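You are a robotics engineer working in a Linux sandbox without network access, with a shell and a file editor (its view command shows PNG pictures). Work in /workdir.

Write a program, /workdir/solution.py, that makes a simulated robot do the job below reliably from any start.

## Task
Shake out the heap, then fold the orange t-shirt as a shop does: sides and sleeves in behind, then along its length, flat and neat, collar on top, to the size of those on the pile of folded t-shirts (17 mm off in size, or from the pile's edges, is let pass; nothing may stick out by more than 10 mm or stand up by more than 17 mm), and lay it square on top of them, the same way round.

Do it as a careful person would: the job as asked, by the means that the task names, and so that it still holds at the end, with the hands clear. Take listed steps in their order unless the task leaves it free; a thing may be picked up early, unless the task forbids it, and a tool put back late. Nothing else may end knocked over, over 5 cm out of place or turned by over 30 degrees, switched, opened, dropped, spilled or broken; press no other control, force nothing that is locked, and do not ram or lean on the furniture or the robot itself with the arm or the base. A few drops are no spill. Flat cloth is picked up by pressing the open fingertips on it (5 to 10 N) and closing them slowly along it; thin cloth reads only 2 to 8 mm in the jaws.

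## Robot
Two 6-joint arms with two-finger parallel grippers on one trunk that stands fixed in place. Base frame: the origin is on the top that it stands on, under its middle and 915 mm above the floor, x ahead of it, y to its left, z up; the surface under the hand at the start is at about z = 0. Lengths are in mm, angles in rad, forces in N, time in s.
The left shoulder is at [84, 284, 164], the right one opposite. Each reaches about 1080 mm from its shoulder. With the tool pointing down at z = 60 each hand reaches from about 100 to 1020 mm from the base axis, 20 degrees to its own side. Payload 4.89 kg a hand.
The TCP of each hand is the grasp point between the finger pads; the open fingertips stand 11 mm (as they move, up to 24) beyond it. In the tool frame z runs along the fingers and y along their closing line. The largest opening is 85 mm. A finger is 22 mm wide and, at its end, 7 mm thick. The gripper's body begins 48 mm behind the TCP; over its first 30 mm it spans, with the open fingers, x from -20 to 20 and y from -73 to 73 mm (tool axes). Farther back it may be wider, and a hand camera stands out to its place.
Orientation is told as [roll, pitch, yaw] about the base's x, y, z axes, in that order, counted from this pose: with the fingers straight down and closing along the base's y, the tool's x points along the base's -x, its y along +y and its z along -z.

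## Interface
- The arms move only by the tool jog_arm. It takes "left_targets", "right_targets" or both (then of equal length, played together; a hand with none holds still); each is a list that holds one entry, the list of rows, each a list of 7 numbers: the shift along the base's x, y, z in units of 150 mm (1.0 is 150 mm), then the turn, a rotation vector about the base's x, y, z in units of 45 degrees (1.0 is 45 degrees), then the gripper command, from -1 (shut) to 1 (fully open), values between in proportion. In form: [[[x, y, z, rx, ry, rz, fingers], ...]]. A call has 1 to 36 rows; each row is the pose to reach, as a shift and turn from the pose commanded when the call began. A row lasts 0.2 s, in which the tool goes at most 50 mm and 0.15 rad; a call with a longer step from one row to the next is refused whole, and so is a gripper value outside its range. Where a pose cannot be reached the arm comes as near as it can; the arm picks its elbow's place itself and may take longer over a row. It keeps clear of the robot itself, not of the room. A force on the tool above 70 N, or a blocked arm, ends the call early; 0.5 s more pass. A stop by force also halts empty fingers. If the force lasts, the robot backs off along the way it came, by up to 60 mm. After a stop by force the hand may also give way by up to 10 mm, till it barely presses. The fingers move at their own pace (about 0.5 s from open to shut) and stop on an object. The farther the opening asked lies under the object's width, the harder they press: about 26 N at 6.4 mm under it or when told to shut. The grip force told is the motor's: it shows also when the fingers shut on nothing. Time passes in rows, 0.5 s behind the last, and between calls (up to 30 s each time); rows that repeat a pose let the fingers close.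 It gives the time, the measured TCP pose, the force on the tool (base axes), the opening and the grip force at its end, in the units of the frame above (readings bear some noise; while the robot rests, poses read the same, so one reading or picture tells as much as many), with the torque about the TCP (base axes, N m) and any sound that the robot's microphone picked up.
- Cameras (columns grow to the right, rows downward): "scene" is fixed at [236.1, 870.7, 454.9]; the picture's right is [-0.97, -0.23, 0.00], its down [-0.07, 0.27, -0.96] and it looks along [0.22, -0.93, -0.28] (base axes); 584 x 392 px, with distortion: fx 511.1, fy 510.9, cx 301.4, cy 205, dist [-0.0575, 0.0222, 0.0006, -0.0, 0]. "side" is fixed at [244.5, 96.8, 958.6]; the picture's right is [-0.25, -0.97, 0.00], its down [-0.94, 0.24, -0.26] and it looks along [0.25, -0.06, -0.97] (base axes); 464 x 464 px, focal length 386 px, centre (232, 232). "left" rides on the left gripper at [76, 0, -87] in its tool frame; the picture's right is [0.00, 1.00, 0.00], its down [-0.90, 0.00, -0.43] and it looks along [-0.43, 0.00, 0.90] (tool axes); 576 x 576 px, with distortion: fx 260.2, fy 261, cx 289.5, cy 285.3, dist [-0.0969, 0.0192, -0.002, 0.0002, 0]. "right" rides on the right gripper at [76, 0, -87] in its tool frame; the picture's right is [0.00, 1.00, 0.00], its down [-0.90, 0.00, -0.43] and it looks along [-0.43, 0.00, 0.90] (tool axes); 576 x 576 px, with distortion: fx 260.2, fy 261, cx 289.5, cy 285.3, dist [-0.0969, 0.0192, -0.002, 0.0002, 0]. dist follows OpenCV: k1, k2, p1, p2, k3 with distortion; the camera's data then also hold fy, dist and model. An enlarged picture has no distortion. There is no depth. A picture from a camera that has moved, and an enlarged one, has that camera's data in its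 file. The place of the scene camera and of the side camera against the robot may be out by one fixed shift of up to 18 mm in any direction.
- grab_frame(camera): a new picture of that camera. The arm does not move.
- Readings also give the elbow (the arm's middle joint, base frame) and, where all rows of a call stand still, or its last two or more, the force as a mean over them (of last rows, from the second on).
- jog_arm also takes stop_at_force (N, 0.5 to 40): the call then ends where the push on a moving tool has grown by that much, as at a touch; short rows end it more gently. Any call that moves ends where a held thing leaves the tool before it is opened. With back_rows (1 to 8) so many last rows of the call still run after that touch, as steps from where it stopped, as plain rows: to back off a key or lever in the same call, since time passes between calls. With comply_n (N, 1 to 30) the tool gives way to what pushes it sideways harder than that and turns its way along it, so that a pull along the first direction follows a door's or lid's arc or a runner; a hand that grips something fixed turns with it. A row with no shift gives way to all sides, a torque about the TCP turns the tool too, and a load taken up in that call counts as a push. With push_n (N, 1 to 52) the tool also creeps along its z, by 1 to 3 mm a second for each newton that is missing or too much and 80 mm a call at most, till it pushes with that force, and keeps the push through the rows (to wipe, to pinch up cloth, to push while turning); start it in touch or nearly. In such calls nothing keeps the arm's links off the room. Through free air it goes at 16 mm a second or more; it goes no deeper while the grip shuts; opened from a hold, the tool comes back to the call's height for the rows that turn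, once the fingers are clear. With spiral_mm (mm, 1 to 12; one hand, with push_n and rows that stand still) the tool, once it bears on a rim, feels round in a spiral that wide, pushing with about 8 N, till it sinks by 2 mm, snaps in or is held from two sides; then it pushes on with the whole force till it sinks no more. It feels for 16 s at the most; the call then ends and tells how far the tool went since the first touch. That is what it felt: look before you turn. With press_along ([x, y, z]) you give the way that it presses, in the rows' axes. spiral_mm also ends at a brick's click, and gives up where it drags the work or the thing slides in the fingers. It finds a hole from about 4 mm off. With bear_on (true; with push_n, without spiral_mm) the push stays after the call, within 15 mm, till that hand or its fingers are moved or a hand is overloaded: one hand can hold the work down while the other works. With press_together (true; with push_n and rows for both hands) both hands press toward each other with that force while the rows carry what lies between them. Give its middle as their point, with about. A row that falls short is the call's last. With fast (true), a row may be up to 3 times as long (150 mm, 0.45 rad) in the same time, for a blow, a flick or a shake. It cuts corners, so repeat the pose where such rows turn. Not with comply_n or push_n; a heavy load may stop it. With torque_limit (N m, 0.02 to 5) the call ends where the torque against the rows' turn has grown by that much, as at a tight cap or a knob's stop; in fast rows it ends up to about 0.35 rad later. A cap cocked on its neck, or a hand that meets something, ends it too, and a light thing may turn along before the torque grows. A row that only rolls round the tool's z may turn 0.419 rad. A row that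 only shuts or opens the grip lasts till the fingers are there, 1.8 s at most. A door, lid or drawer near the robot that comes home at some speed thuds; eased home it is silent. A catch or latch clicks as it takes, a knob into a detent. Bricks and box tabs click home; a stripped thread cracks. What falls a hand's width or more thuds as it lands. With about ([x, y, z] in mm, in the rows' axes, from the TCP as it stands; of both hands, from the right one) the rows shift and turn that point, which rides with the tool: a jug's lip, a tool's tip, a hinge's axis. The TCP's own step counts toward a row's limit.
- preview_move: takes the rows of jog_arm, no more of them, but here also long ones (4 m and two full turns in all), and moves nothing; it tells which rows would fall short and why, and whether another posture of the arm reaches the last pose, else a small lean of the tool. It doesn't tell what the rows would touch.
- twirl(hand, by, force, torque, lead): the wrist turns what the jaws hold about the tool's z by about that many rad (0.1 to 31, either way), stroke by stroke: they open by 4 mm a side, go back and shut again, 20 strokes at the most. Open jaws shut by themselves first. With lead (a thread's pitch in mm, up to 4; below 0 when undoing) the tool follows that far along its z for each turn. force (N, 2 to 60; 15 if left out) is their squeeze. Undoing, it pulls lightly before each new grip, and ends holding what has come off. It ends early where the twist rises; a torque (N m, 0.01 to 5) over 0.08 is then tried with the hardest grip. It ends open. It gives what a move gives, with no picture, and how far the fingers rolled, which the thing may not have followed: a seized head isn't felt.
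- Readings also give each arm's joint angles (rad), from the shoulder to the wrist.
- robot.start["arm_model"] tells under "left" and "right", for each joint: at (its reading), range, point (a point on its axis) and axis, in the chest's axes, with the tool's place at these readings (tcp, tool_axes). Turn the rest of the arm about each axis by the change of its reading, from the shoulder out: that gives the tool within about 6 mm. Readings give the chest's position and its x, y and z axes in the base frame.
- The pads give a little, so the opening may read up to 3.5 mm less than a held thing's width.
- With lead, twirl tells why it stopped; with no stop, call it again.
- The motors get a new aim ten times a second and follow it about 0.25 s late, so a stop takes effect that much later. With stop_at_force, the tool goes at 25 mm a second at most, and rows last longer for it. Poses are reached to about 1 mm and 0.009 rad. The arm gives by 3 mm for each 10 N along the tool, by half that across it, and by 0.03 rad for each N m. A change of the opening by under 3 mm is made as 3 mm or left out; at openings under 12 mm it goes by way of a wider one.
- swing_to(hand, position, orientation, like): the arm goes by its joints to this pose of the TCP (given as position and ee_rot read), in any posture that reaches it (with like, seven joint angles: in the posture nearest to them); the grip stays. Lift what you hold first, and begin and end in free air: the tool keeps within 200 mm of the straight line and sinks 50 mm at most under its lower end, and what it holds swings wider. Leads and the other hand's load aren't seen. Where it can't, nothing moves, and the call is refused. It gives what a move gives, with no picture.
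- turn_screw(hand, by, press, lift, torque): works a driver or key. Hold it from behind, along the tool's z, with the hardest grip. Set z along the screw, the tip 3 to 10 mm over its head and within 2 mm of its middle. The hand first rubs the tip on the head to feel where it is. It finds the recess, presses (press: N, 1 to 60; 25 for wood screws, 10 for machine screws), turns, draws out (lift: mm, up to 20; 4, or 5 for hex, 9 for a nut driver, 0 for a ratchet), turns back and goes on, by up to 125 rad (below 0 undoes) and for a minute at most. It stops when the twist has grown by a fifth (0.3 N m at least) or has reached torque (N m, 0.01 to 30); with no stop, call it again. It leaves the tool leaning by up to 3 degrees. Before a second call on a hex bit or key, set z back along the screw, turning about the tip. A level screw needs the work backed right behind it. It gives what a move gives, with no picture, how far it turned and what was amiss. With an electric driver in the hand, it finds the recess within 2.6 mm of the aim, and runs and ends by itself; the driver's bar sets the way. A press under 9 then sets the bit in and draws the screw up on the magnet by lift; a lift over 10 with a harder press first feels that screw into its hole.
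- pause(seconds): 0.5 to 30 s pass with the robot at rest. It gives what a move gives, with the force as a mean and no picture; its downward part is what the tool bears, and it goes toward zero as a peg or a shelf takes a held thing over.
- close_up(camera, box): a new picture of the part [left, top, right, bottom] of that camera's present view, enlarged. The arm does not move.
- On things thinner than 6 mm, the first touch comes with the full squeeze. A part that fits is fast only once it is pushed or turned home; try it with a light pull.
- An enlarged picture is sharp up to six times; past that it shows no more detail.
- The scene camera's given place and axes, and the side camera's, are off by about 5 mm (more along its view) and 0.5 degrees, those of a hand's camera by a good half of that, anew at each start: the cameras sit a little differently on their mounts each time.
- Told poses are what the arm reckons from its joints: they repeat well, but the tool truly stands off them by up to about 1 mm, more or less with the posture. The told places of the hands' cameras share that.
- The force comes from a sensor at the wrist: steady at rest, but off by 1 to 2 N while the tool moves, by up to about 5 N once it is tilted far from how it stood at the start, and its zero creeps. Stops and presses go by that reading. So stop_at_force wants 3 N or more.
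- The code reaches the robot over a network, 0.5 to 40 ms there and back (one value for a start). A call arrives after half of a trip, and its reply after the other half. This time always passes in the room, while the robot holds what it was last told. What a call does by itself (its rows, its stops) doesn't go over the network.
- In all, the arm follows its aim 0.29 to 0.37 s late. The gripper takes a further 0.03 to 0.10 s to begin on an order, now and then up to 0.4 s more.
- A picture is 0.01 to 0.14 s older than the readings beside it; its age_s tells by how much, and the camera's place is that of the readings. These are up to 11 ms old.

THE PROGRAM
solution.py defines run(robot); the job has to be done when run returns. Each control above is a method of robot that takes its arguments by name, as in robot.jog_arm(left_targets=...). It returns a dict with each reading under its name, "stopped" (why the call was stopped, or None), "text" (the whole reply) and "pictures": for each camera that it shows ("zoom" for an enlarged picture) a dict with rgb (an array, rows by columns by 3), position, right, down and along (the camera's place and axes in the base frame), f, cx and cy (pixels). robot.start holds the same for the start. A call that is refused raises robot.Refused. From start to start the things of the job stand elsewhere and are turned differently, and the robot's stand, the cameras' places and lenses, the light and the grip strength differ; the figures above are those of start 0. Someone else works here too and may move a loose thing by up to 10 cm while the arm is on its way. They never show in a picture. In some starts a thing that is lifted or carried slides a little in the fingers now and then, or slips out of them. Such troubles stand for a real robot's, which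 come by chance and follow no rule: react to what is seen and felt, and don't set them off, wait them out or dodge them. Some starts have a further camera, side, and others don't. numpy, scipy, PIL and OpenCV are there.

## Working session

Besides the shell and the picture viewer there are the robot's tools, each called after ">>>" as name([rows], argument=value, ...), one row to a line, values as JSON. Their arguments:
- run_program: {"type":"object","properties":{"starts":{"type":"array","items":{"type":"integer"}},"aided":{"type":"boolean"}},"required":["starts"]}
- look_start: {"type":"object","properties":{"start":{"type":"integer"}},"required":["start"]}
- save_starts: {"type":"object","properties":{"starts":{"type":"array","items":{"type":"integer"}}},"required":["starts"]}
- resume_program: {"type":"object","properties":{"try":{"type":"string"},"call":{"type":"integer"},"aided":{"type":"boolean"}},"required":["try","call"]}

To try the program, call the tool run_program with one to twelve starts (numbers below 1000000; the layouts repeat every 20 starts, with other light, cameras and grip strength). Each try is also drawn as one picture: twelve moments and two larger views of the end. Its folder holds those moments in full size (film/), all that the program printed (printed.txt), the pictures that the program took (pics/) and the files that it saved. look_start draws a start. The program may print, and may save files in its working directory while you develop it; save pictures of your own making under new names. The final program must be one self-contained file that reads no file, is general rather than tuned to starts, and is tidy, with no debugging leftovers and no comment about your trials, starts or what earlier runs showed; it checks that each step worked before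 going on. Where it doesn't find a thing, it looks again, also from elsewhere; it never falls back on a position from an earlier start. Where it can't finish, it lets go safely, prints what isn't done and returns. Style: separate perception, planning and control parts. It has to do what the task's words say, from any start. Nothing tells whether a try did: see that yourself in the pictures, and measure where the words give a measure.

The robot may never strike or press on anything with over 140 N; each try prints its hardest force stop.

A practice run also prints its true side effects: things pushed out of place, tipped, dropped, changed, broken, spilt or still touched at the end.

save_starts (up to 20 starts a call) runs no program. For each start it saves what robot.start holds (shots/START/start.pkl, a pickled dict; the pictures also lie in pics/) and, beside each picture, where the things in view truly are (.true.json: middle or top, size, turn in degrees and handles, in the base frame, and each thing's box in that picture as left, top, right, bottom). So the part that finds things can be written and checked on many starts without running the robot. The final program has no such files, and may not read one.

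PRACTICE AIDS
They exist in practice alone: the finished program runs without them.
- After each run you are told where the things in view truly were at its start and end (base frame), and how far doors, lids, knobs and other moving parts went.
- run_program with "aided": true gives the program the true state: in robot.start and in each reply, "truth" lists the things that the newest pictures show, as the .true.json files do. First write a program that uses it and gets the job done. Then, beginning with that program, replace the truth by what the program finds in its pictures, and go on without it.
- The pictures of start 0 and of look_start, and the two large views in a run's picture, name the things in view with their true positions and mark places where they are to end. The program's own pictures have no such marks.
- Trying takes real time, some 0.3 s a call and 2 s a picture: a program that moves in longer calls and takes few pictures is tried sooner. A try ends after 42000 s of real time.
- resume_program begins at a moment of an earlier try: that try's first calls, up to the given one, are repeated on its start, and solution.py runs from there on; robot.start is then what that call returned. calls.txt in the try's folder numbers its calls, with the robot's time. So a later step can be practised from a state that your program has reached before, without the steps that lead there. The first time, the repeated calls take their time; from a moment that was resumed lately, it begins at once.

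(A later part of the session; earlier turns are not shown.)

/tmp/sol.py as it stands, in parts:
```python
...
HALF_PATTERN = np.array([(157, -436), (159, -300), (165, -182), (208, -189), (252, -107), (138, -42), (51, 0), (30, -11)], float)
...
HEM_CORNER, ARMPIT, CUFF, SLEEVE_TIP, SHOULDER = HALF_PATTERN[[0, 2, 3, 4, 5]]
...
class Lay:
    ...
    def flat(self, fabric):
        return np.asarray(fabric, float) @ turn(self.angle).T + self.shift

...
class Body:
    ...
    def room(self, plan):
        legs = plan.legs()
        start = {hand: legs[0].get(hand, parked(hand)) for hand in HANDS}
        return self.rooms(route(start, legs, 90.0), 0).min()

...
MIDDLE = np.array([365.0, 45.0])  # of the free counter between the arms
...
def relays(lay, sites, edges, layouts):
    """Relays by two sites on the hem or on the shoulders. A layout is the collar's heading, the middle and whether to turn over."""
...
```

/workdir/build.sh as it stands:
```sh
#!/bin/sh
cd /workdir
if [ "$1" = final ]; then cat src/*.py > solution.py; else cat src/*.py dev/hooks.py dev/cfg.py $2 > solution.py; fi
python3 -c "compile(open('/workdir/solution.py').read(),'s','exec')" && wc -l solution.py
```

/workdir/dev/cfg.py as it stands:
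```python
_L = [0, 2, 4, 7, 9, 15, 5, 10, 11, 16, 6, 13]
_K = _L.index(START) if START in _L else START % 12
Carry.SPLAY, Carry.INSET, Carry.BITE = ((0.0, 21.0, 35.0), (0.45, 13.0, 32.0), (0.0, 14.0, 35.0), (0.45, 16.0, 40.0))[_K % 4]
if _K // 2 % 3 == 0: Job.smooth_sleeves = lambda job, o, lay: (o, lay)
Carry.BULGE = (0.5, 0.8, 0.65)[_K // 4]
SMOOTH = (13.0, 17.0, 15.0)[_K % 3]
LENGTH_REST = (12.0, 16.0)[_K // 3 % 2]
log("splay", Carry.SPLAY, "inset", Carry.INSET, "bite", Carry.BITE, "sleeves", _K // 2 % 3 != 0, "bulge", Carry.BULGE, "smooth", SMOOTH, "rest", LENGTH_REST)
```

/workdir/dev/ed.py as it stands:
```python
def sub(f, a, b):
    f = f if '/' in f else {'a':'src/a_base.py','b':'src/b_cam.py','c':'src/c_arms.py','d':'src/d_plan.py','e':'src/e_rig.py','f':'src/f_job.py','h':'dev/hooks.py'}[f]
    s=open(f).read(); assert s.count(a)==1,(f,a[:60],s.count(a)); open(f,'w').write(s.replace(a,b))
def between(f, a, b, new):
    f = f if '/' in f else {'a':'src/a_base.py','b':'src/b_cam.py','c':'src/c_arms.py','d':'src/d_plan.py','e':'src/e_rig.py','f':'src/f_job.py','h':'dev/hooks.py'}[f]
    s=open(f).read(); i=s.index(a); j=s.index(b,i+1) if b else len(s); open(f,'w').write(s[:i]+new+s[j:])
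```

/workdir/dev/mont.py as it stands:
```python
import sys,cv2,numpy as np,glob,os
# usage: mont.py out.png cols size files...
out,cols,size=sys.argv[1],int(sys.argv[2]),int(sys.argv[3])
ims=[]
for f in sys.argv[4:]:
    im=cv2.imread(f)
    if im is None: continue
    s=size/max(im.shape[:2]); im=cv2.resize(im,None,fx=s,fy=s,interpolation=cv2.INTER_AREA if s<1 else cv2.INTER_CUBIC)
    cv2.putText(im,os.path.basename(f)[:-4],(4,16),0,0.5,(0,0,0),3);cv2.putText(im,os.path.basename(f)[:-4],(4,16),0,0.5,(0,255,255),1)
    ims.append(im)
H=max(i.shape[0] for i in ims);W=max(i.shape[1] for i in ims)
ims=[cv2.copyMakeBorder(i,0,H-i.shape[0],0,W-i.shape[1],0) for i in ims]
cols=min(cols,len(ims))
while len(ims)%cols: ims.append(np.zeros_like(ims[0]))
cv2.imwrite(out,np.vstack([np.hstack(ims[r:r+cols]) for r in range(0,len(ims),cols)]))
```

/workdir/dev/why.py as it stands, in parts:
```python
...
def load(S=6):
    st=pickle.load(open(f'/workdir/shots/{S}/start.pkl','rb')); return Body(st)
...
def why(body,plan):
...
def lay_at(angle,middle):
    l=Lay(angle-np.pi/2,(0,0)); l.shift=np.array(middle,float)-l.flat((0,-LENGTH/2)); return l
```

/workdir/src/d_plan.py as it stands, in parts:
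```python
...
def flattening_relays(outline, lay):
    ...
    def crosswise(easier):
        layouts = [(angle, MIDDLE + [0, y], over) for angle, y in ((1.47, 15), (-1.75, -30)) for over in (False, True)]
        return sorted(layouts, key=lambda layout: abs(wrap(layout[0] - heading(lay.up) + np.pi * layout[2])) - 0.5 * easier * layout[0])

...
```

```bash
cd /workdir && cat dev/hooks.py dev/smoke.py dev/why.py dev/mock.py; cat /tmp/t11.py; cat /tmp/t12.py
```

```text
import os, time, pickle
_T0 = time.time()
def log(*a):
    with open("log.txt", "a") as f: print(*a, file=f)
def _start():
    import re
    m = re.search(r"start(\d+)", os.getcwd())
    return int(m[1]) if m else 0
START = _start()
TRUTH = {}
def truth_of(r):
    t = r.get("truth")
    if t:
        for o in (t["things"] if isinstance(t, dict) else t): TRUTH[o["name"]] = o
def say(rig, tag=""):
    r = rig.reply
    log(f"[{tag}] t={r['clock']:.1f} real={time.time()-_T0:.0f}", *[f"{h[0].upper()} {np.round(r[h + '_position']).astype(int).tolist()} F{r[h + '_ft_force']} w{r[h + '_width']}" for h in HANDS])
def tell():
    o = TRUTH.get("orange t-shirt")
    if o: log("    truth", np.array(o["own_corners"]).astype(int).tolist(), "neck", o["neck"], "open", o["lies_open"], "top", o["top_z"], "hull", np.array(o["corners"]).astype(int).tolist())
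class Spy:
    def __init__(s, robot): s._r, s.n = robot, 0; truth_of(robot.start)
    def __getattr__(s, k):
        v = getattr(s._r, k)
        if k in ("start", "Refused"): return v
        def f(**kw):
            s.n += 1
            r = v(**kw); truth_of(r)
            bad = [l for l in r["text"].splitlines() if "reach" in l or "sound" in l or "short" in l]
            if r.get("stopped") or bad: log("    !!", s.n, k[:7], r.get('clock'), (r.get("stopped") or "")[:150], *[b[:170] for b in bad])
            return r
        return f
def zoom(rig, cam, point, half, name):
    pic = rig.robot.start["pictures"].get(cam) if cam in ("scene", "side") else None
    pic = pic or rig.robot.grab_frame(camera=cam)["pictures"][cam]
    u, v = project(pic, np.array(point, float)); r = half * pic["f"] / np.linalg.norm(np.array(point) - pic["position"])
    H, W = pic["rgb"].shape[:2]
    box = [int(max(0, u - r)), int(max(0, v - r)), int(min(W, u + r)), int(min(H, v + r))]
    try: cv2.imwrite(name + ".png", rig.robot.close_up(camera=cam, box=box)["pictures"]["zoom"]["rgb"][:, :, ::-1])
    except rig.robot.Refused as e: log("zoom refused", e)
_N = [0]
def snap(o, lay=None, marks=(), text="", rings=()):
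    _N[0] += 1
    im = cv2.resize(o.rgb[:, :, ::-1], None, fx=1.5, fy=1.5, interpolation=cv2.INTER_CUBIC)
    px = lambda P: tuple(np.rint((o.grid.cells(np.asarray(P, float))[::-1] + 0.5) * 1.5 - 0.5).astype(int).tolist())
    for p in o.edge[::2]: cv2.circle(im, px(p), 0, (255, 255, 255), -1)
    if lay is not None:
        for u, p in zip(EDGE[::2], lay.place(EDGE)[::2]): cv2.circle(im, px(p), 1, (255, 0, 0) if u[1] < -430 else (0, 160, 0) if u[1] > -45 else (0, 0, 0), -1)
    for p in marks: cv2.circle(im, px(p), 5, (0, 255, 255), 1)
    for b in rings: cv2.polylines(im, [np.array([px(b.at(a * b.length / 2, s * b.width / 2)) for a, s in ((1, 1), (1, -1), (-1, -1), (-1, 1))])], True, (255, 255, 0), 1)
    text = f"s{START} v{_N[0]} {text}"
    cv2.putText(im, text, (4, im.shape[0] - 8), 0, 0.6, (0, 0, 0), 3); cv2.putText(im, text, (4, im.shape[0] - 8), 0, 0.6, (0, 255, 255), 1)
    cv2.imwrite(f"v{_N[0]:02d}.png", im); log(f"  v{_N[0]}", text); tell()
def load_pic(path):
    import json
    p = json.load(open(path[:-4] + ".json")); p["rgb"] = cv2.imread(path)[:, :, ::-1].copy()
    return p


def wrap_fn(owner, name, before=None, after=None):
    old = owner[name] if isinstance(owner, dict) else getattr(owner, name)
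    def new(*a, **k):
        if before: before(*a, **k)
        r = old(*a, **k)
        if after: after(r, *a, **k)
        return r
    if isinstance(owner, dict): owner[name] = new
    else: setattr(owner, name, new)
LAST = dict(o=None, lay=None, text="", stage=0)
def _outline(r, o, *a, **k): LAST.update(o=o, lay=None, text="")
wrap_fn(Outline, "__init__", after=_outline)
def _lay(lay, o, *a):
    off = abs(o.depth(lay.flat(EDGE)))
    LAST.update(lay=lay, text=f"m{lay.matched:.0f} b{off[BODY_EDGE].max():.0f} s{off[~BODY_EDGE].max():.0f} f{o.shows_front:d}")
wrap_fn(globals(), "read_lay", after=_lay)
def _side(o, lay, side, half):
    LAST.update(lay=lay, text=LAST["text"] + f" side {side} {half:.0f}")
    log("    sides", *[[round(sd * lay.own(o.rim(lay.flat((0, v)), sd * lay.across))[0]) for v in np.arange(-415, -50, 70)] for sd in (1, -1)])
wrap_fn(globals(), "side_folds", before=_side)
def _widths(o, b): return [round(float((o.rim(b.at(a * b.length), b.left) - o.rim(b.at(a * b.length), -b.left)) @ b.left)) for a in np.linspace(-0.45, 0.35, 6)]
def _strip(o, b, length): LAST.update(text=f"strip {b.width:.0f} x {b.length:.0f} ->{length:.0f}", rings=[b]); log("    widths", _widths(o, b))
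wrap_fn(globals(), "length_folds", before=_strip)
def _packet(r, job, *a):
    o, b = r; log("    widths", _widths(o, b)); snap(o, None, [], f"packet {b.width:.0f} x {b.length:.0f}", [b])
    scan(job.rig, [*b.middle, 13], "packet"); LAST["o"] = None
wrap_fn(Job, "fold_length", after=_packet)
wrap_fn(Job, "fold_sides", after=lambda r, job, *a: (scan(job.rig, [*r[1].at(100), 13], "strip"), job.look()))
def _chosen(plan, job, groups):
    body = job.body
    if plan is None: log("    no plan"); return
    if isinstance(plan, Stroke):
        log("    stroke", round(body.room(plan)), [np.round(list(k[0].values())[0], 1).tolist() for k in plan.keys[2:4]]); return
    LAST.update(stage=0); t = type(plan).__name__
    if isinstance(plan, Relay): t = f"h{plan.hang:.0f} {np.degrees(plan.spin):.0f} {plan.drag.round().astype(int)}"
    if isinstance(plan, Carry): log("    leans", [np.degrees(np.r_[plan.path[k]["left"][4:6], plan.path[k]["right"][4:6]]).round().astype(int).tolist() for k in (4, 7, 11, -1)], "hang", round(plan.hang))
    log("    room", round(body.room(plan)), {h: round(np.degrees(g.yaw)) for h, g in plan.grips.items()})
    if LAST["o"] is not None: snap(LAST["o"], LAST["lay"], [g.anchor for g in plan.grips.values()], LAST["text"] + " " + t, LAST.pop("rings", ()))
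wrap_fn(Job, "choose", after=_chosen)
wrap_fn(Rig, "reaches", after=lambda ok, *a: ok or log("    preview refuses"))
def scan(rig, middle, name, half=150):
    out = []
    for dy in (-70, 70):
        rig.travel({"left": state((max(middle[0] + 110, 390), middle[1] + dy), 340 + middle[2]), "right": parked("right")})
        pic = rig.picture("left"); u, v = project(pic, np.array(middle, float)); r = 1.15 * half * pic["f"] / np.linalg.norm(np.array(middle) - pic["position"])
        out.append(dict(rig.robot.close_up(camera="left", box=[int(max(0, u - r)), int(max(0, v - r)), int(min(576, u + r)), int(min(576, v + r))])["pictures"]["zoom"]))
    pickle.dump((middle, out), open(name + ".pkl", "wb")); log("    scan", name); tell()
def tips(rig, name):
    for h in HANDS: cv2.imwrite(f"{name}_{h}.png", cv2.resize(rig.robot.close_up(camera=h, box=[199, 220, 379, 400])["pictures"]["zoom"]["rgb"][:, :, ::-1], (400, 400)))
_pinch = Job.pinch
def _watched(job, grips, others=()):
    if next(iter(grips.values())).thickness < 5: return _pinch(job, grips, others)
    rig = job.rig; P = lambda *a: {h: g.pose(*a) for h, g in grips.items()}
    rig.travel(P(1.0, 45)); rig.move(P(1.0, 12), {"rows": 2, **P(1.0)}); say(rig, "p1"); tips(rig, "tips1")
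    rig.move(P(0.75), P(0.5)); say(rig, "p.5"); tips(rig, "tips2")
    rig.move(P(0.25), P(0), P(0)); tips(rig, "tips3"); job.check_hold(grips)
Job.pinch = _watched
def _sleeves(job, o, lay): snap(o, lay, [], LAST["text"] + " sleeves")
wrap_fn(Job, "smooth_sleeves", before=_sleeves)
wrap_fn(Job, "smooth_top", before=lambda job, pile: (job.rig.travel({"right": parked("right")}), scan(job.rig, [*pile.middle, 55], "laid")))
wrap_fn(Setback, "__init__", before=lambda s, *a: log("SETBACK", *a))
def _hold(job, hands): say(job.rig, "hold")
wrap_fn(Job, "check_hold", before=_hold)
def _stage(r, job, plan, *a):
    LAST["stage"] += 1; rig = job.rig
    if isinstance(plan, Carry):
        k = LAST["stage"]; mid = (rig.at["left"][:3] + rig.at["right"][:3]) / 2
        if k == 1: zoom(rig, "scene", mid - [0, 0, 120], 190, "hang_scene")
        if k != 2: tips(rig, f"carry{k}"); tell()
wrap_fn(Job, "run_stage", after=_stage)
def _pile(p, job):
    log("pile", p.middle.round(), np.degrees(heading(p.up)).round(1), round(p.width), round(p.length), p.top, piles())
def piles(): return [(o["centre"], o["yaw"] + 90, o["tilt"]) for k, o in TRUTH.items() if k.startswith("folded")]
wrap_fn(Job, "find_pile", after=_pile)
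def _laid(r, job, o0, packet, pile):
    o, laid = r; off = laid.middle - pile.middle
    snap(o, None, [], f"{laid.width:.0f} x {laid.length:.0f} off {off @ pile.up:.0f} {off @ pile.left:.0f} {np.degrees(heading(laid.up) - heading(pile.up)):.0f}", [laid, pile])
    log("    piles", piles())
    scan(job.rig, [*pile.middle, 55], "smooth")
    job.rig.travel({"left": state((420, 250), 300, -np.pi / 2, lean=(0, 0.5))}); zoom(job.rig, "left", [*pile.middle, 45], 150, "laid_side")
wrap_fn(Job, "place", after=_laid)
_run = run
def run(robot):
    try: _run(Spy(robot))
    except Exception:
        import traceback
        log(traceback.format_exc()); print("error")
def _do(job):
    pile = job.find_pile(); pile.top = job.feel_top(pile); log("top", pile.top)
    o = job.look(); plan = job.plan(map(Dangle, with_yaws({"right": tip_grip(o, tip)})) for tip in o.sharpest()[:3])
    lay = Lay(np.radians(86), (0, 0)); lay.shift = np.array([355, 8.0]) - lay.flat((0, -218))
    hem = [(HEM_CORNER - [15, 0]) * [side, 1] for side in (1, -1)]; edges = [lay.flat(s) for s in hem]
    for layout in ((-1.75, np.array([365, 15.0]), False), (np.pi, MIDDLE, False)):
        p = next(job.body.safe(relays(lay, hem, edges, [layout]))); log("relay", layout, job.body.room(p), job.rig.reaches(p.legs()))
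    for ang, y in ((-1.75, 15), (1.47, 60)):
      for over in (False, True):
        lay = Lay(ang - np.pi / 2, (0, 0)); lay.shift = np.array([365.0, y]) - lay.flat((0, -218))
        log("to goal", ang, over, job.choose(relays(lay, hem, [lay.flat(s) for s in hem], [(np.pi, MIDDLE, over)])))
    class Box:
        def __init__(s, b): s.b = b
        def depth(s, P):
            d = np.asarray(P) - s.b.middle; return np.minimum(s.b.length / 2 - abs(d @ s.b.up), s.b.width / 2 - abs(d @ s.b.left))
        rim = Outline.rim
    pk = Block(np.array([262., 45]), -AHEAD, 190, 222)
    log("carry", job.choose(carries(Box(pk), pk, pile, job.body)))
    tips(job.rig, "tips0"); job.smooth_top(pile)
Job.do = _do
# helpers for offline plan analysis: exec after solution.py
import pickle,os,inspect
def load(S=6):
    st=pickle.load(open(f'/workdir/shots/{S}/start.pkl','rb')); return Body(st)
_src=open('/workdir/src/c_arms.py').read()
_a=_src[_src.index('class Arm:'):_src.index('def route')].replace('class Arm:','class Arm2:').replace('room = min(self.upper','room = (self.upper')
exec(_a)
NAMES='far near axis roll slope wrist2 self post table ahead things'.split()
def why(body,plan):
    start={hand: plan.grips[hand].hover() if hand in plan.grips else parked(hand) for hand in HANDS}
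    legs=[{}, {hand: grip.pose(1.0) for hand, grip in plan.grips.items()}]+[leg for stage,_ in plan.stages() for leg in stage]+plan.release()
    path=route(start,[{h:l[h] for h in HANDS if h in l} for l in legs],90.0); best=(1e9,)
    for i in range(len(path['left'])):
        P={}
        for h in HANDS:
            P[h],r=Arm2.shape(body.arms[h],path[h][i]); k=int(np.argmin(r))
            best=min(best,(round(min(r[k],999)),f"{h} {NAMES[k]} row {i}/{len(path[h])} {path[h][i][:3].round()} yaw {np.degrees(path[h][i][3]):.0f}"))
        g=gaps(P['left'],Arm.RADII,P['right'],Arm.RADII)-5
        if g<best[0]:
            ij=min((gaps(P['left'][a:a+1],Arm.RADII[a:a+1],P['right'][b:b+1],Arm.RADII[b:b+1]),a,b) for a in range(11) for b in range(11))[1:]
            best=(round(g),f"arms {ij} row {i}/{len(path[h])} {path['left'][i][:3].round()} {path['right'][i][:3].round()}")
    return best
class Ideal:
    def __init__(s,lay,front=False): s.lay,s.shows_front=lay,front
    def depth(s,P):
        P=np.asarray(P,float); return np.array([cv2.pointPolygonTest(PATTERN.astype(np.float32),tuple(map(float,p)),True) for p in s.lay.own(P.reshape(-1,2))]).reshape(P.shape[:-1])
    rim=Outline.rim
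def lay_at(angle,middle):
    l=Lay(angle-np.pi/2,(0,0)); l.shift=np.array(middle,float)-l.flat((0,-LENGTH/2)); return l
# dry run without physics: the drawn shirt follows the plans ideally.  usage: mock.py start [angle] [front]
import sys,os,pickle,numpy as np,cv2,json,glob,time
S=int(sys.argv[1]); D=f'/tmp/mock_start{S}'
os.makedirs(D,exist_ok=True); os.chdir(D); os.system(f'rm -f {D}/*')
exec(compile(open('/workdir/solution.py').read(),'solution.py','exec'))
Rot=Rotation
st=pickle.load(open(f'/workdir/shots/{S%20}/start.pkl','rb'))
for cam in ('side','scene','left'):
    b=[o for o in json.load(open(f'/workdir/shots/{S%20}/pics/000_{cam}.true.json'))['things'] if 'blue' in o['name']]
    if b: break
PILE=Block(np.array(b[0]['centre'][:2]),turn(np.radians(b[0]['yaw']+90))[:,0],178,220)
FINE=np.array([(u,v) for u in np.arange(-258,259,2.) for v in np.arange(-438,3,2.) if cv2.pointPolygonTest(PATTERN.astype(np.float32),(u,v),False)>=0])
INK=(abs(FINE[:,0])<60)&(abs(FINE[:,1]+172)<40)
W=dict(P=(FINE-[0,-218])*[0.35,0.45]+[345,80],front=False,n=0)
def render(pos):
    im=np.zeros((800,1400,3),np.uint8); im[:]=(220,170,110)
    def px(P,z): k=(pos[2]-0)/(pos[2]-z); P=(P-pos[:2])*k; return np.stack([700-P[:,1],400-P[:,0]],1).astype(np.int32)
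    cv2.fillPoly(im,[px(np.array([PILE.at(a,s) for a,s in ((-110,89),(-110,-89),(90,-89),(110,-50),(98,0),(110,50),(90,89))]),32)],(95,110,130))
    for p in px(W['P'],W.get('z',3)): cv2.circle(im,tuple(p.tolist()),2,(200,90,35),-1)
    if W['front']:
        for p in px(W['P'][INK],3): cv2.circle(im,tuple(p.tolist()),2,(60,70,80),-1)
    return dict(rgb=im,position=pos,right=np.array([0,-1,0.]),down=np.array([-1,0,0.]),along=np.array([0,0,-1.]),f=pos[2],cx=700,cy=400)
class R:
    class Refused(Exception): pass
    def __init__(s): s.start=st; s.r=dict(st,text='',stopped=None); s.n=0
    def jog_arm(s,left_targets=None,right_targets=None,fast=False,stop_at_force=None,**kw):
        s.n+=1; r=dict(s.r,stopped='touch' if stop_at_force else None)
        for h,t in (('left',left_targets),('right',right_targets)):
            if t is None: continue
            a=np.vstack([np.zeros(7),t[0]]); assert len(a)<=37 and np.isfinite(a).all() and abs(a[:,6]).max()<=1
            assert np.linalg.norm(np.diff(a[:,:3],axis=0),axis=1).max()*150<=(150 if fast else 50),('long',s.n)
            q=Rot.from_rotvec(a[:,3:6]*np.pi/4); assert (q[1:]*q[:-1].inv()).magnitude().max()<=(0.45 if fast else 0.15),('turn',s.n)
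            p=np.array(r[h+'_position'])+a[-1,:3]*150
            if stop_at_force and p[2]<66: p[2]=66
            r[h+'_position']=list(p); r[h+'_ee_rot']=list((q[-1]*Rot.from_euler('xyz',r[h+'_ee_rot'])).as_euler('xyz')); r[h+'_width']=max(2,(a[-1,6]+1)*42.5); n=len(a)-1
        r['clock']+=n*0.2+0.5; s.r=r; return r
    def preview_move(s,**k): assert len(k['left_targets'][0])<=36; return dict(s.r,text='fine')
    def pause(s,seconds): s.r=dict(s.r,stopped=None); return s.r
    def grab_frame(s,camera): return dict(s.r,pictures={camera:render(np.array(s.r.get(camera+'_position',[300,300,900.]))+[0,0,87])})
zoom=scan=tips=lambda *a:None
def effect(r,self,plan,*a):
    if LAST['stage']!=len(list(plan.stages())): return
    if isinstance(plan,Dangle): W['P']=np.c_[330+FINE[:,0]*0.25,plan.end[1]+SIDE[plan.hand]*(FINE[:,1]*1.1+20)]
    elif isinstance(plan,Relay):
        if plan.stroke or plan.hang!=320:
            hem=plan.hang>410; up=plan.drag*(-1 if hem else 1); v=-416 if hem else plan.hang-436
            over=(turn(plan.spin)@plan.grips['left'].out)@plan.drag<0
            W['P']=plan.end+np.outer(FINE[:,1]-v,up)+np.outer(FINE[:,0],-normal(up)); W['front']=bool(W['front'])!=bool(over)
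        else:
            l=Lay(np.radians(float(sys.argv[2])) if len(sys.argv)>2 else -2.2,(0,0)); l.shift=np.array([310,40])-l.flat((0,-215))+np.array([0,0])
            W['P']=Lay(l.angle,l.shift,((-AHEAD,-255),) ).place(FINE); W['front']=len(sys.argv)>3
    elif isinstance(plan,Fold):
        W['P']=W['P']-np.clip(2*(W['P']@plan.out-plan.level+5),0,None)[:,None]*plan.out+np.clip(W['P']@plan.out-plan.level+5,0,10)[:,None]*plan.out
    else:
        d=W['P']-plan.packet.middle; W['P']=PILE.middle+np.outer(d@plan.packet.up,PILE.up)+np.outer(d@plan.packet.left,PILE.left); W['z']=47
wrap_fn(Job,'run_stage',after=effect)
r=R(); t=time.time(); run(r); print('clock',round(r.r['clock']),'calls',r.n,'cpu',round(time.time()-t))
os.system(r"grep -v '^\[' log.txt | grep -v '!!' | cut -c1-170")
exec(open('/tmp/sol.py').read()); exec(open('/workdir/dev/why.py').read())
body=load(0)
hem=[(HEM_CORNER - [15, 0]) * [side, 1] for side in (1, -1)]
for deg in (180,):
 lay=lay_at(np.radians(deg),(365,45)); edges=[lay.flat(s) for s in hem]
 for ang in (-1.75,-1.57,-1.4,1.4,1.57,1.75):
  for mid in ((365,10),(365,35),(365,60),(385,35)):
    best=None
    for over in (False,True):
      for plans in relays(lay,hem,edges,[(ang,np.array(mid,float),over)]):
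        for p in plans:
            w=why(body,p)
            if best is None or w>best[0]: best=(w,over,[round(np.degrees(g.yaw)) for g in p.grips.values()])
    print(ang,mid,best)
import sys; sys.argv=['x']; __name__='x'
exec(open('/workdir/dev/states.py').read())
class Box:
    def __init__(s,b): s.b=b
    def depth(s,P):
        d=np.asarray(P)-s.b.middle; a,l=d@s.b.up,d@s.b.left
        return np.minimum(np.minimum(s.b.length/2-np.clip(abs(l)-51,0,None)*0.48-a,a+s.b.length/2),s.b.width/2-abs(l))
    rim=Outline.rim
for S in (0,2,4,7,9,15,5,10,11,16,6,13):
    P=[load_pic(f) for f in sorted(glob.glob(f'/workdir/runs/011_start{S}/pics/*_left.png'))[1:3]]
    pile=find_pile(P,BESIDE); pile.top=42; body=load(S); T=things_round(pile,P,BESIDE); body.avoid(T)
    pk=Block(np.array([262.,45]),-AHEAD,190,222); r=[]
    for Carry.SPLAY,Carry.INSET,Carry.BITE in ((0,21,35),(.45,13,32)):
        p=next(next(carries(Box(pk),pk,pile,body))); r.append((why(body,p),np.degrees(np.r_[p.path[-1]['left'][4:6],p.path[-1]['right'][4:6]]).round()))
    print(S,pile.middle.round(),len(T),[next(body.safe(shoulder_strokes(pile,s)),None) is not None for s in (1,-1)],*r,sep='\n   ' if min(x[0][0] for x in r)<14 else ' ',flush=True)
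```

```bash
cd /workdir && cat src/*.py > /tmp/sol.py && cat > /tmp/t13.py <<'E'
exec(open('/tmp/sol.py').read()); exec(open('/workdir/dev/why.py').read())
body=load(0)
hem=[(HEM_CORNER - [15, 0]) * [side, 1] for side in (1, -1)]
for ang in (-1.9,-1.75,-1.57,-1.4,-1.25,1.25,1.47,1.7):
  for mid in ((365,15),(365,60),(340,15),(390,15)):
    lay=lay_at(ang,mid); edges=[lay.flat(s) for s in hem]; out=[]
    for over in (False,True):
      best=(-999,'')
      for plans in relays(lay,hem,edges,[(np.pi,MIDDLE,over)]):
        for p in plans:
            best=max(best,why(body,p))
      out.append((best[0],best[1][:42]))
    print(ang,mid,*out,flush=True)
E
time python3 /tmp/t13.py
```

```text
-1.9 (365, 15) (35, 'left ahead row 36/39 [577. 188.  33.] yaw ') (30, 'arms (6, 5) row 0/39 [569. 173.  68.] [300')
-1.9 (365, 60) (18, 'left near row 1/39 [300. 310.  23.] yaw 16') (18, 'arms (6, 5) row 1/39 [569. 218.  23.] [300')
-1.9 (340, 15) (16, 'left near row 1/39 [275. 265.  23.] yaw -1') (26, 'arms (6, 5) row 0/39 [544. 173.  68.] [275')
-1.9 (390, 15) (35, 'left ahead row 36/39 [577. 188.  33.] yaw ') (34, 'arms (6, 5) row 0/39 [594. 173.  68.] [325')
-1.75 (365, 15) (11, 'left near row 1/39 [264. 252.  23.] yaw -1') (35, 'left ahead row 36/39 [577. 188.  33.] yaw ')
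-1.75 (365, 60) (-9, 'left near row 1/39 [264. 297.  23.] yaw 17') (17, 'right post row 1/39 [264. 297.  23.] yaw -')
-1.75 (340, 15) (-6, 'left near row 1/39 [239. 252.  23.] yaw -1') (33, 'right post row 1/39 [239. 252.  23.] yaw -')
-1.75 (390, 15) (30, 'left near row 1/39 [289. 252.  23.] yaw -1') (35, 'left ahead row 36/39 [577. 188.  33.] yaw ')
-1.57 (365, 15) (-6, 'left near row 1/39 [223. 230.  23.] yaw 0') (23, 'arms (1, 9) row 0/39 [507. 230.  68.] [223')
-1.57 (365, 60) (-28, 'left near row 1/39 [223. 275.  23.] yaw 0') (-2, 'arms (1, 9) row 0/39 [507. 275.  68.] [223')
-1.57 (340, 15) (-19, 'left near row 1/39 [198. 230.  23.] yaw 0') (1, 'left roll row 0/39 [482. 230.  68.] yaw -1')
-1.57 (390, 15) (10, 'left near row 1/39 [248. 230.  23.] yaw 0') (35, 'left ahead row 36/39 [577. 188.  33.] yaw ')
-1.4 (365, 15) (-8, 'left near row 1/39 [188. 203.  23.] yaw 10') (18, 'arms (1, 9) row 0/39 [468. 251.  68.] [188')
-1.4 (365, 60) (-35, 'left near row 1/39 [188. 248.  23.] yaw 10') (-27, 'arms (1, 9) row 0/39 [468. 296.  68.] [188')
-1.4 (340, 15) (-18, 'left near row 1/39 [163. 203.  23.] yaw 10') (6, 'arms (1, 9) row 0/39 [443. 251.  68.] [163')
-1.4 (390, 15) (5, 'left near row 1/39 [213. 203.  23.] yaw 10') (33, 'arms (1, 9) row 0/39 [493. 251.  68.] [213')
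-1.25 (365, 15) (3, 'left near row 1/39 [162. 175.  23.] yaw 18') (25, 'arms (1, 8) row 0/39 [432. 264.  68.] [162')
-1.25 (365, 60) (-30, 'left near row 1/39 [162. 220.  23.] yaw 18') (-9, 'arms (2, 7) row 1/39 [432. 309.  23.] [162')
-1.25 (340, 15) (-5, 'left near row 1/39 [137. 175.  23.] yaw 18') (7, 'arms (1, 8) row 0/39 [407. 264.  68.] [137')
-1.25 (390, 15) (12, 'left near row 1/39 [187. 175.  23.] yaw 18') (35, 'left ahead row 36/39 [577. 188.  33.] yaw ')
1.25 (365, 15) (29, 'right near row 1/39 [ 162. -145.   23.] ya') (35, 'left ahead row 36/39 [577. 188.  33.] yaw ')
1.25 (365, 60) (35, 'left ahead row 36/39 [577. 188.  33.] yaw ') (33, 'left post row 0/39 [ 162. -100.   68.] yaw')
1.25 (340, 15) (21, 'right near row 1/39 [ 137. -145.   23.] ya') (24, 'left post row 2/39 [ 143. -128.   94.] yaw')
1.25 (390, 15) (35, 'left ahead row 36/39 [577. 188.  33.] yaw ') (35, 'left ahead row 36/39 [577. 188.  33.] yaw ')
1.47 (365, 15) (13, 'right near row 1/39 [ 202. -185.   23.] ya') (35, 'left ahead row 36/39 [577. 188.  33.] yaw ')
1.47 (365, 60) (35, 'left ahead row 36/39 [577. 188.  33.] yaw ') (35, 'left ahead row 36/39 [577. 188.  33.] yaw ')
1.47 (340, 15) (2, 'right near row 1/39 [ 177. -185.   23.] ya') (30, 'right roll row 0/39 [ 460. -214.   68.] ya')
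1.47 (390, 15) (26, 'right near row 1/39 [ 227. -185.   23.] ya') (35, 'left ahead row 36/39 [577. 188.  33.] yaw ')
1.7 (365, 15) (23, 'right near row 1/39 [ 252. -217.   23.] ya') (35, 'left ahead row 36/39 [577. 188.  33.] yaw ')
1.7 (365, 60) (35, 'left ahead row 36/39 [577. 188.  33.] yaw ') (35, 'left ahead row 36/39 [577. 188.  33.] yaw ')
1.7 (340, 15) (7, 'right near row 1/39 [ 227. -217.   23.] ya') (35, 'left ahead row 36/39 [577. 188.  33.] yaw ')
1.7 (390, 15) (35, 'left ahead row 36/39 [577. 188.  33.] yaw ') (35, 'left ahead row 36/39 [577. 188.  33.] yaw ')
real	0m19.285s
user	0m13.763s
sys	0m0.140s
```

```bash
cd /workdir && cat > /tmp/t14.py <<'E'
exec(open('/tmp/sol.py').read()); exec(open('/workdir/dev/why.py').read())
body=load(0)
hem=[(HEM_CORNER - [15, 0]) * [side, 1] for side in (1, -1)]
sh=[np.array([u, np.interp(abs(u), *HALF_PATTERN[[6, 5, 4]].T)]) for u in (125,-125)]
for lay_ in ((-1.75,(365,15)),(-1.85,(380,15)),(-1.85,(375,5)),(1.47,(365,60)),(1.6,(365,55))):
  for name,sites in (('sh',sh),('hem',hem)):
    out=[]
    for deg in range(0,360,45):
      lay=lay_at(np.radians(deg),(350,30)); edges=[lay.flat(s) for s in sites]
      best=-99
      for over in (False,True):
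        for plans in relays(lay,sites,edges,[(lay_[0],np.array(lay_[1],float),over)]):
          for p in plans:
            best=max(best,body.room(p))
            if best>24: break
          if best>24: break
      out.append(round(best))
    print(lay_,name,out,flush=True)
E
time python3 /tmp/t14.py
```

```text
(-1.75, (365, 15)) sh [52, 41, 41, 7, 31, 24, 52, 52]
(-1.75, (365, 15)) hem [6, -9, 24, 5, 24, 21, -4, -23]
(-1.85, (380, 15)) sh [31, 31, 31, 7, 31, 22, 31, 31]
(-1.85, (380, 15)) hem [6, -9, 31, 5, 31, 21, -6, -23]
(-1.85, (375, 5)) sh [31, 31, 31, 7, 31, 27, 31, 31]
(-1.85, (375, 5)) hem [6, -9, 27, 5, 27, 21, -6, -23]
(1.47, (365, 60)) sh [28, 28, 28, 7, 28, 22, 28, 28]
(1.47, (365, 60)) hem [6, -12, 17, 21, 26, 5, 28, -23]
(1.6, (365, 55)) sh [27, 27, 27, 7, 27, 20, 27, 27]
(1.6, (365, 55)) hem [6, -9, 17, 15, 15, 5, 28, -23]
real	0m27.128s
user	0m26.902s
sys	0m0.077s
```

```bash
cd /workdir && python3 - <<'E'
exec(open('/workdir/dev/ed.py').read())
sub('d',"layouts = [(angle, MIDDLE + [0, y], over) for angle, y in ((1.47, 15), (-1.75, -30)) for over in (False, True)]",
 "layouts = [(angle, MIDDLE + shift, over) for angle, shift in ((1.47, [0, 15]), (-1.85, [10, -35])) for over in (False, True)]")
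E
ls runs/014*/; python3 dev/mont.py /tmp/m.png 3 400 runs/014*/tips0_left.png runs/014*/tips0_right.png start0/pics/000_left.png
```

```text
calls.txt
film
film.png
laid.pkl
laid_relief.png
log.txt
pics
printed.txt
solution.py
tips0_left.png
tips0_right.png
v01.png
v02.png
v03.png
v04.png
v05.png
```

View /tmp/m.png

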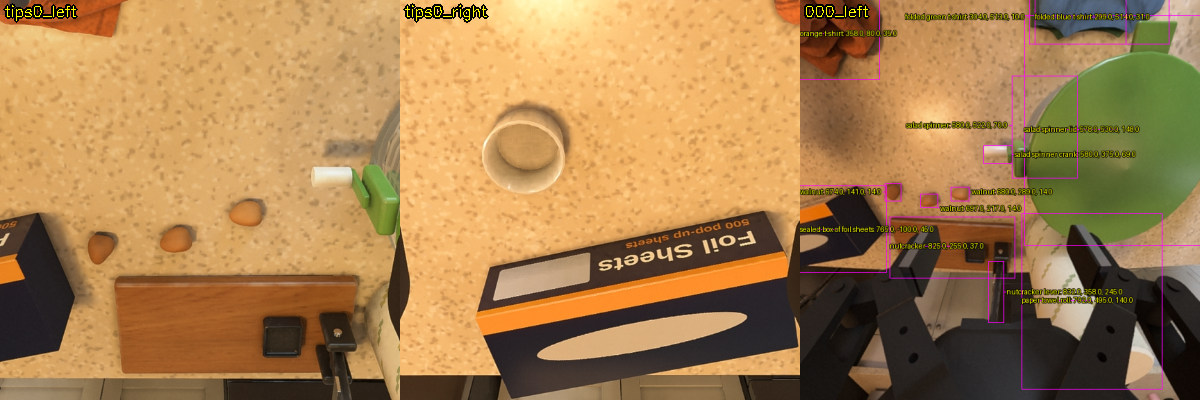

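```bash
cd /workdir && ./build.sh && cp -r src src_015 && python3 dev/mock.py 4 | tail -12
```

```text
1291 solution.py
    room 23 {'left': -90, 'right': 90}
  v8 s4 v8 strip 186 x 436 ->235 Fold
    widths [189, 187, 187, 189, 187, 187]
  v9 s4 v9 packet 186 x 236
pile [287. 532.] -14.4 186 235 32.0 []
    leans [[-28, 7, -18, 22], [-44, 11, -42, 22], [-17, 4, -19, 17], [6, -1, -4, 7]] hang 190
    room 19 {'left': -90, 'right': 90}
    stroke 77 [[294.9, 601.7, 82.0, -0.3, 0.0, -0.0, 10.0], [417.8, 570.2, 81.5, -0.3, 0.2, -0.0, 10.0]]
    stroke 58 [[267.6, 466.3, 80.9, -0.3, -0.3, 0.1, 10.0], [383.5, 436.6, 81.5, -0.3, 0.2, -0.0, 10.0]]
  v10 s4 v10 185 x 237 off -0 0 1
    piles []
clock 139 calls 66 cpu 16
```

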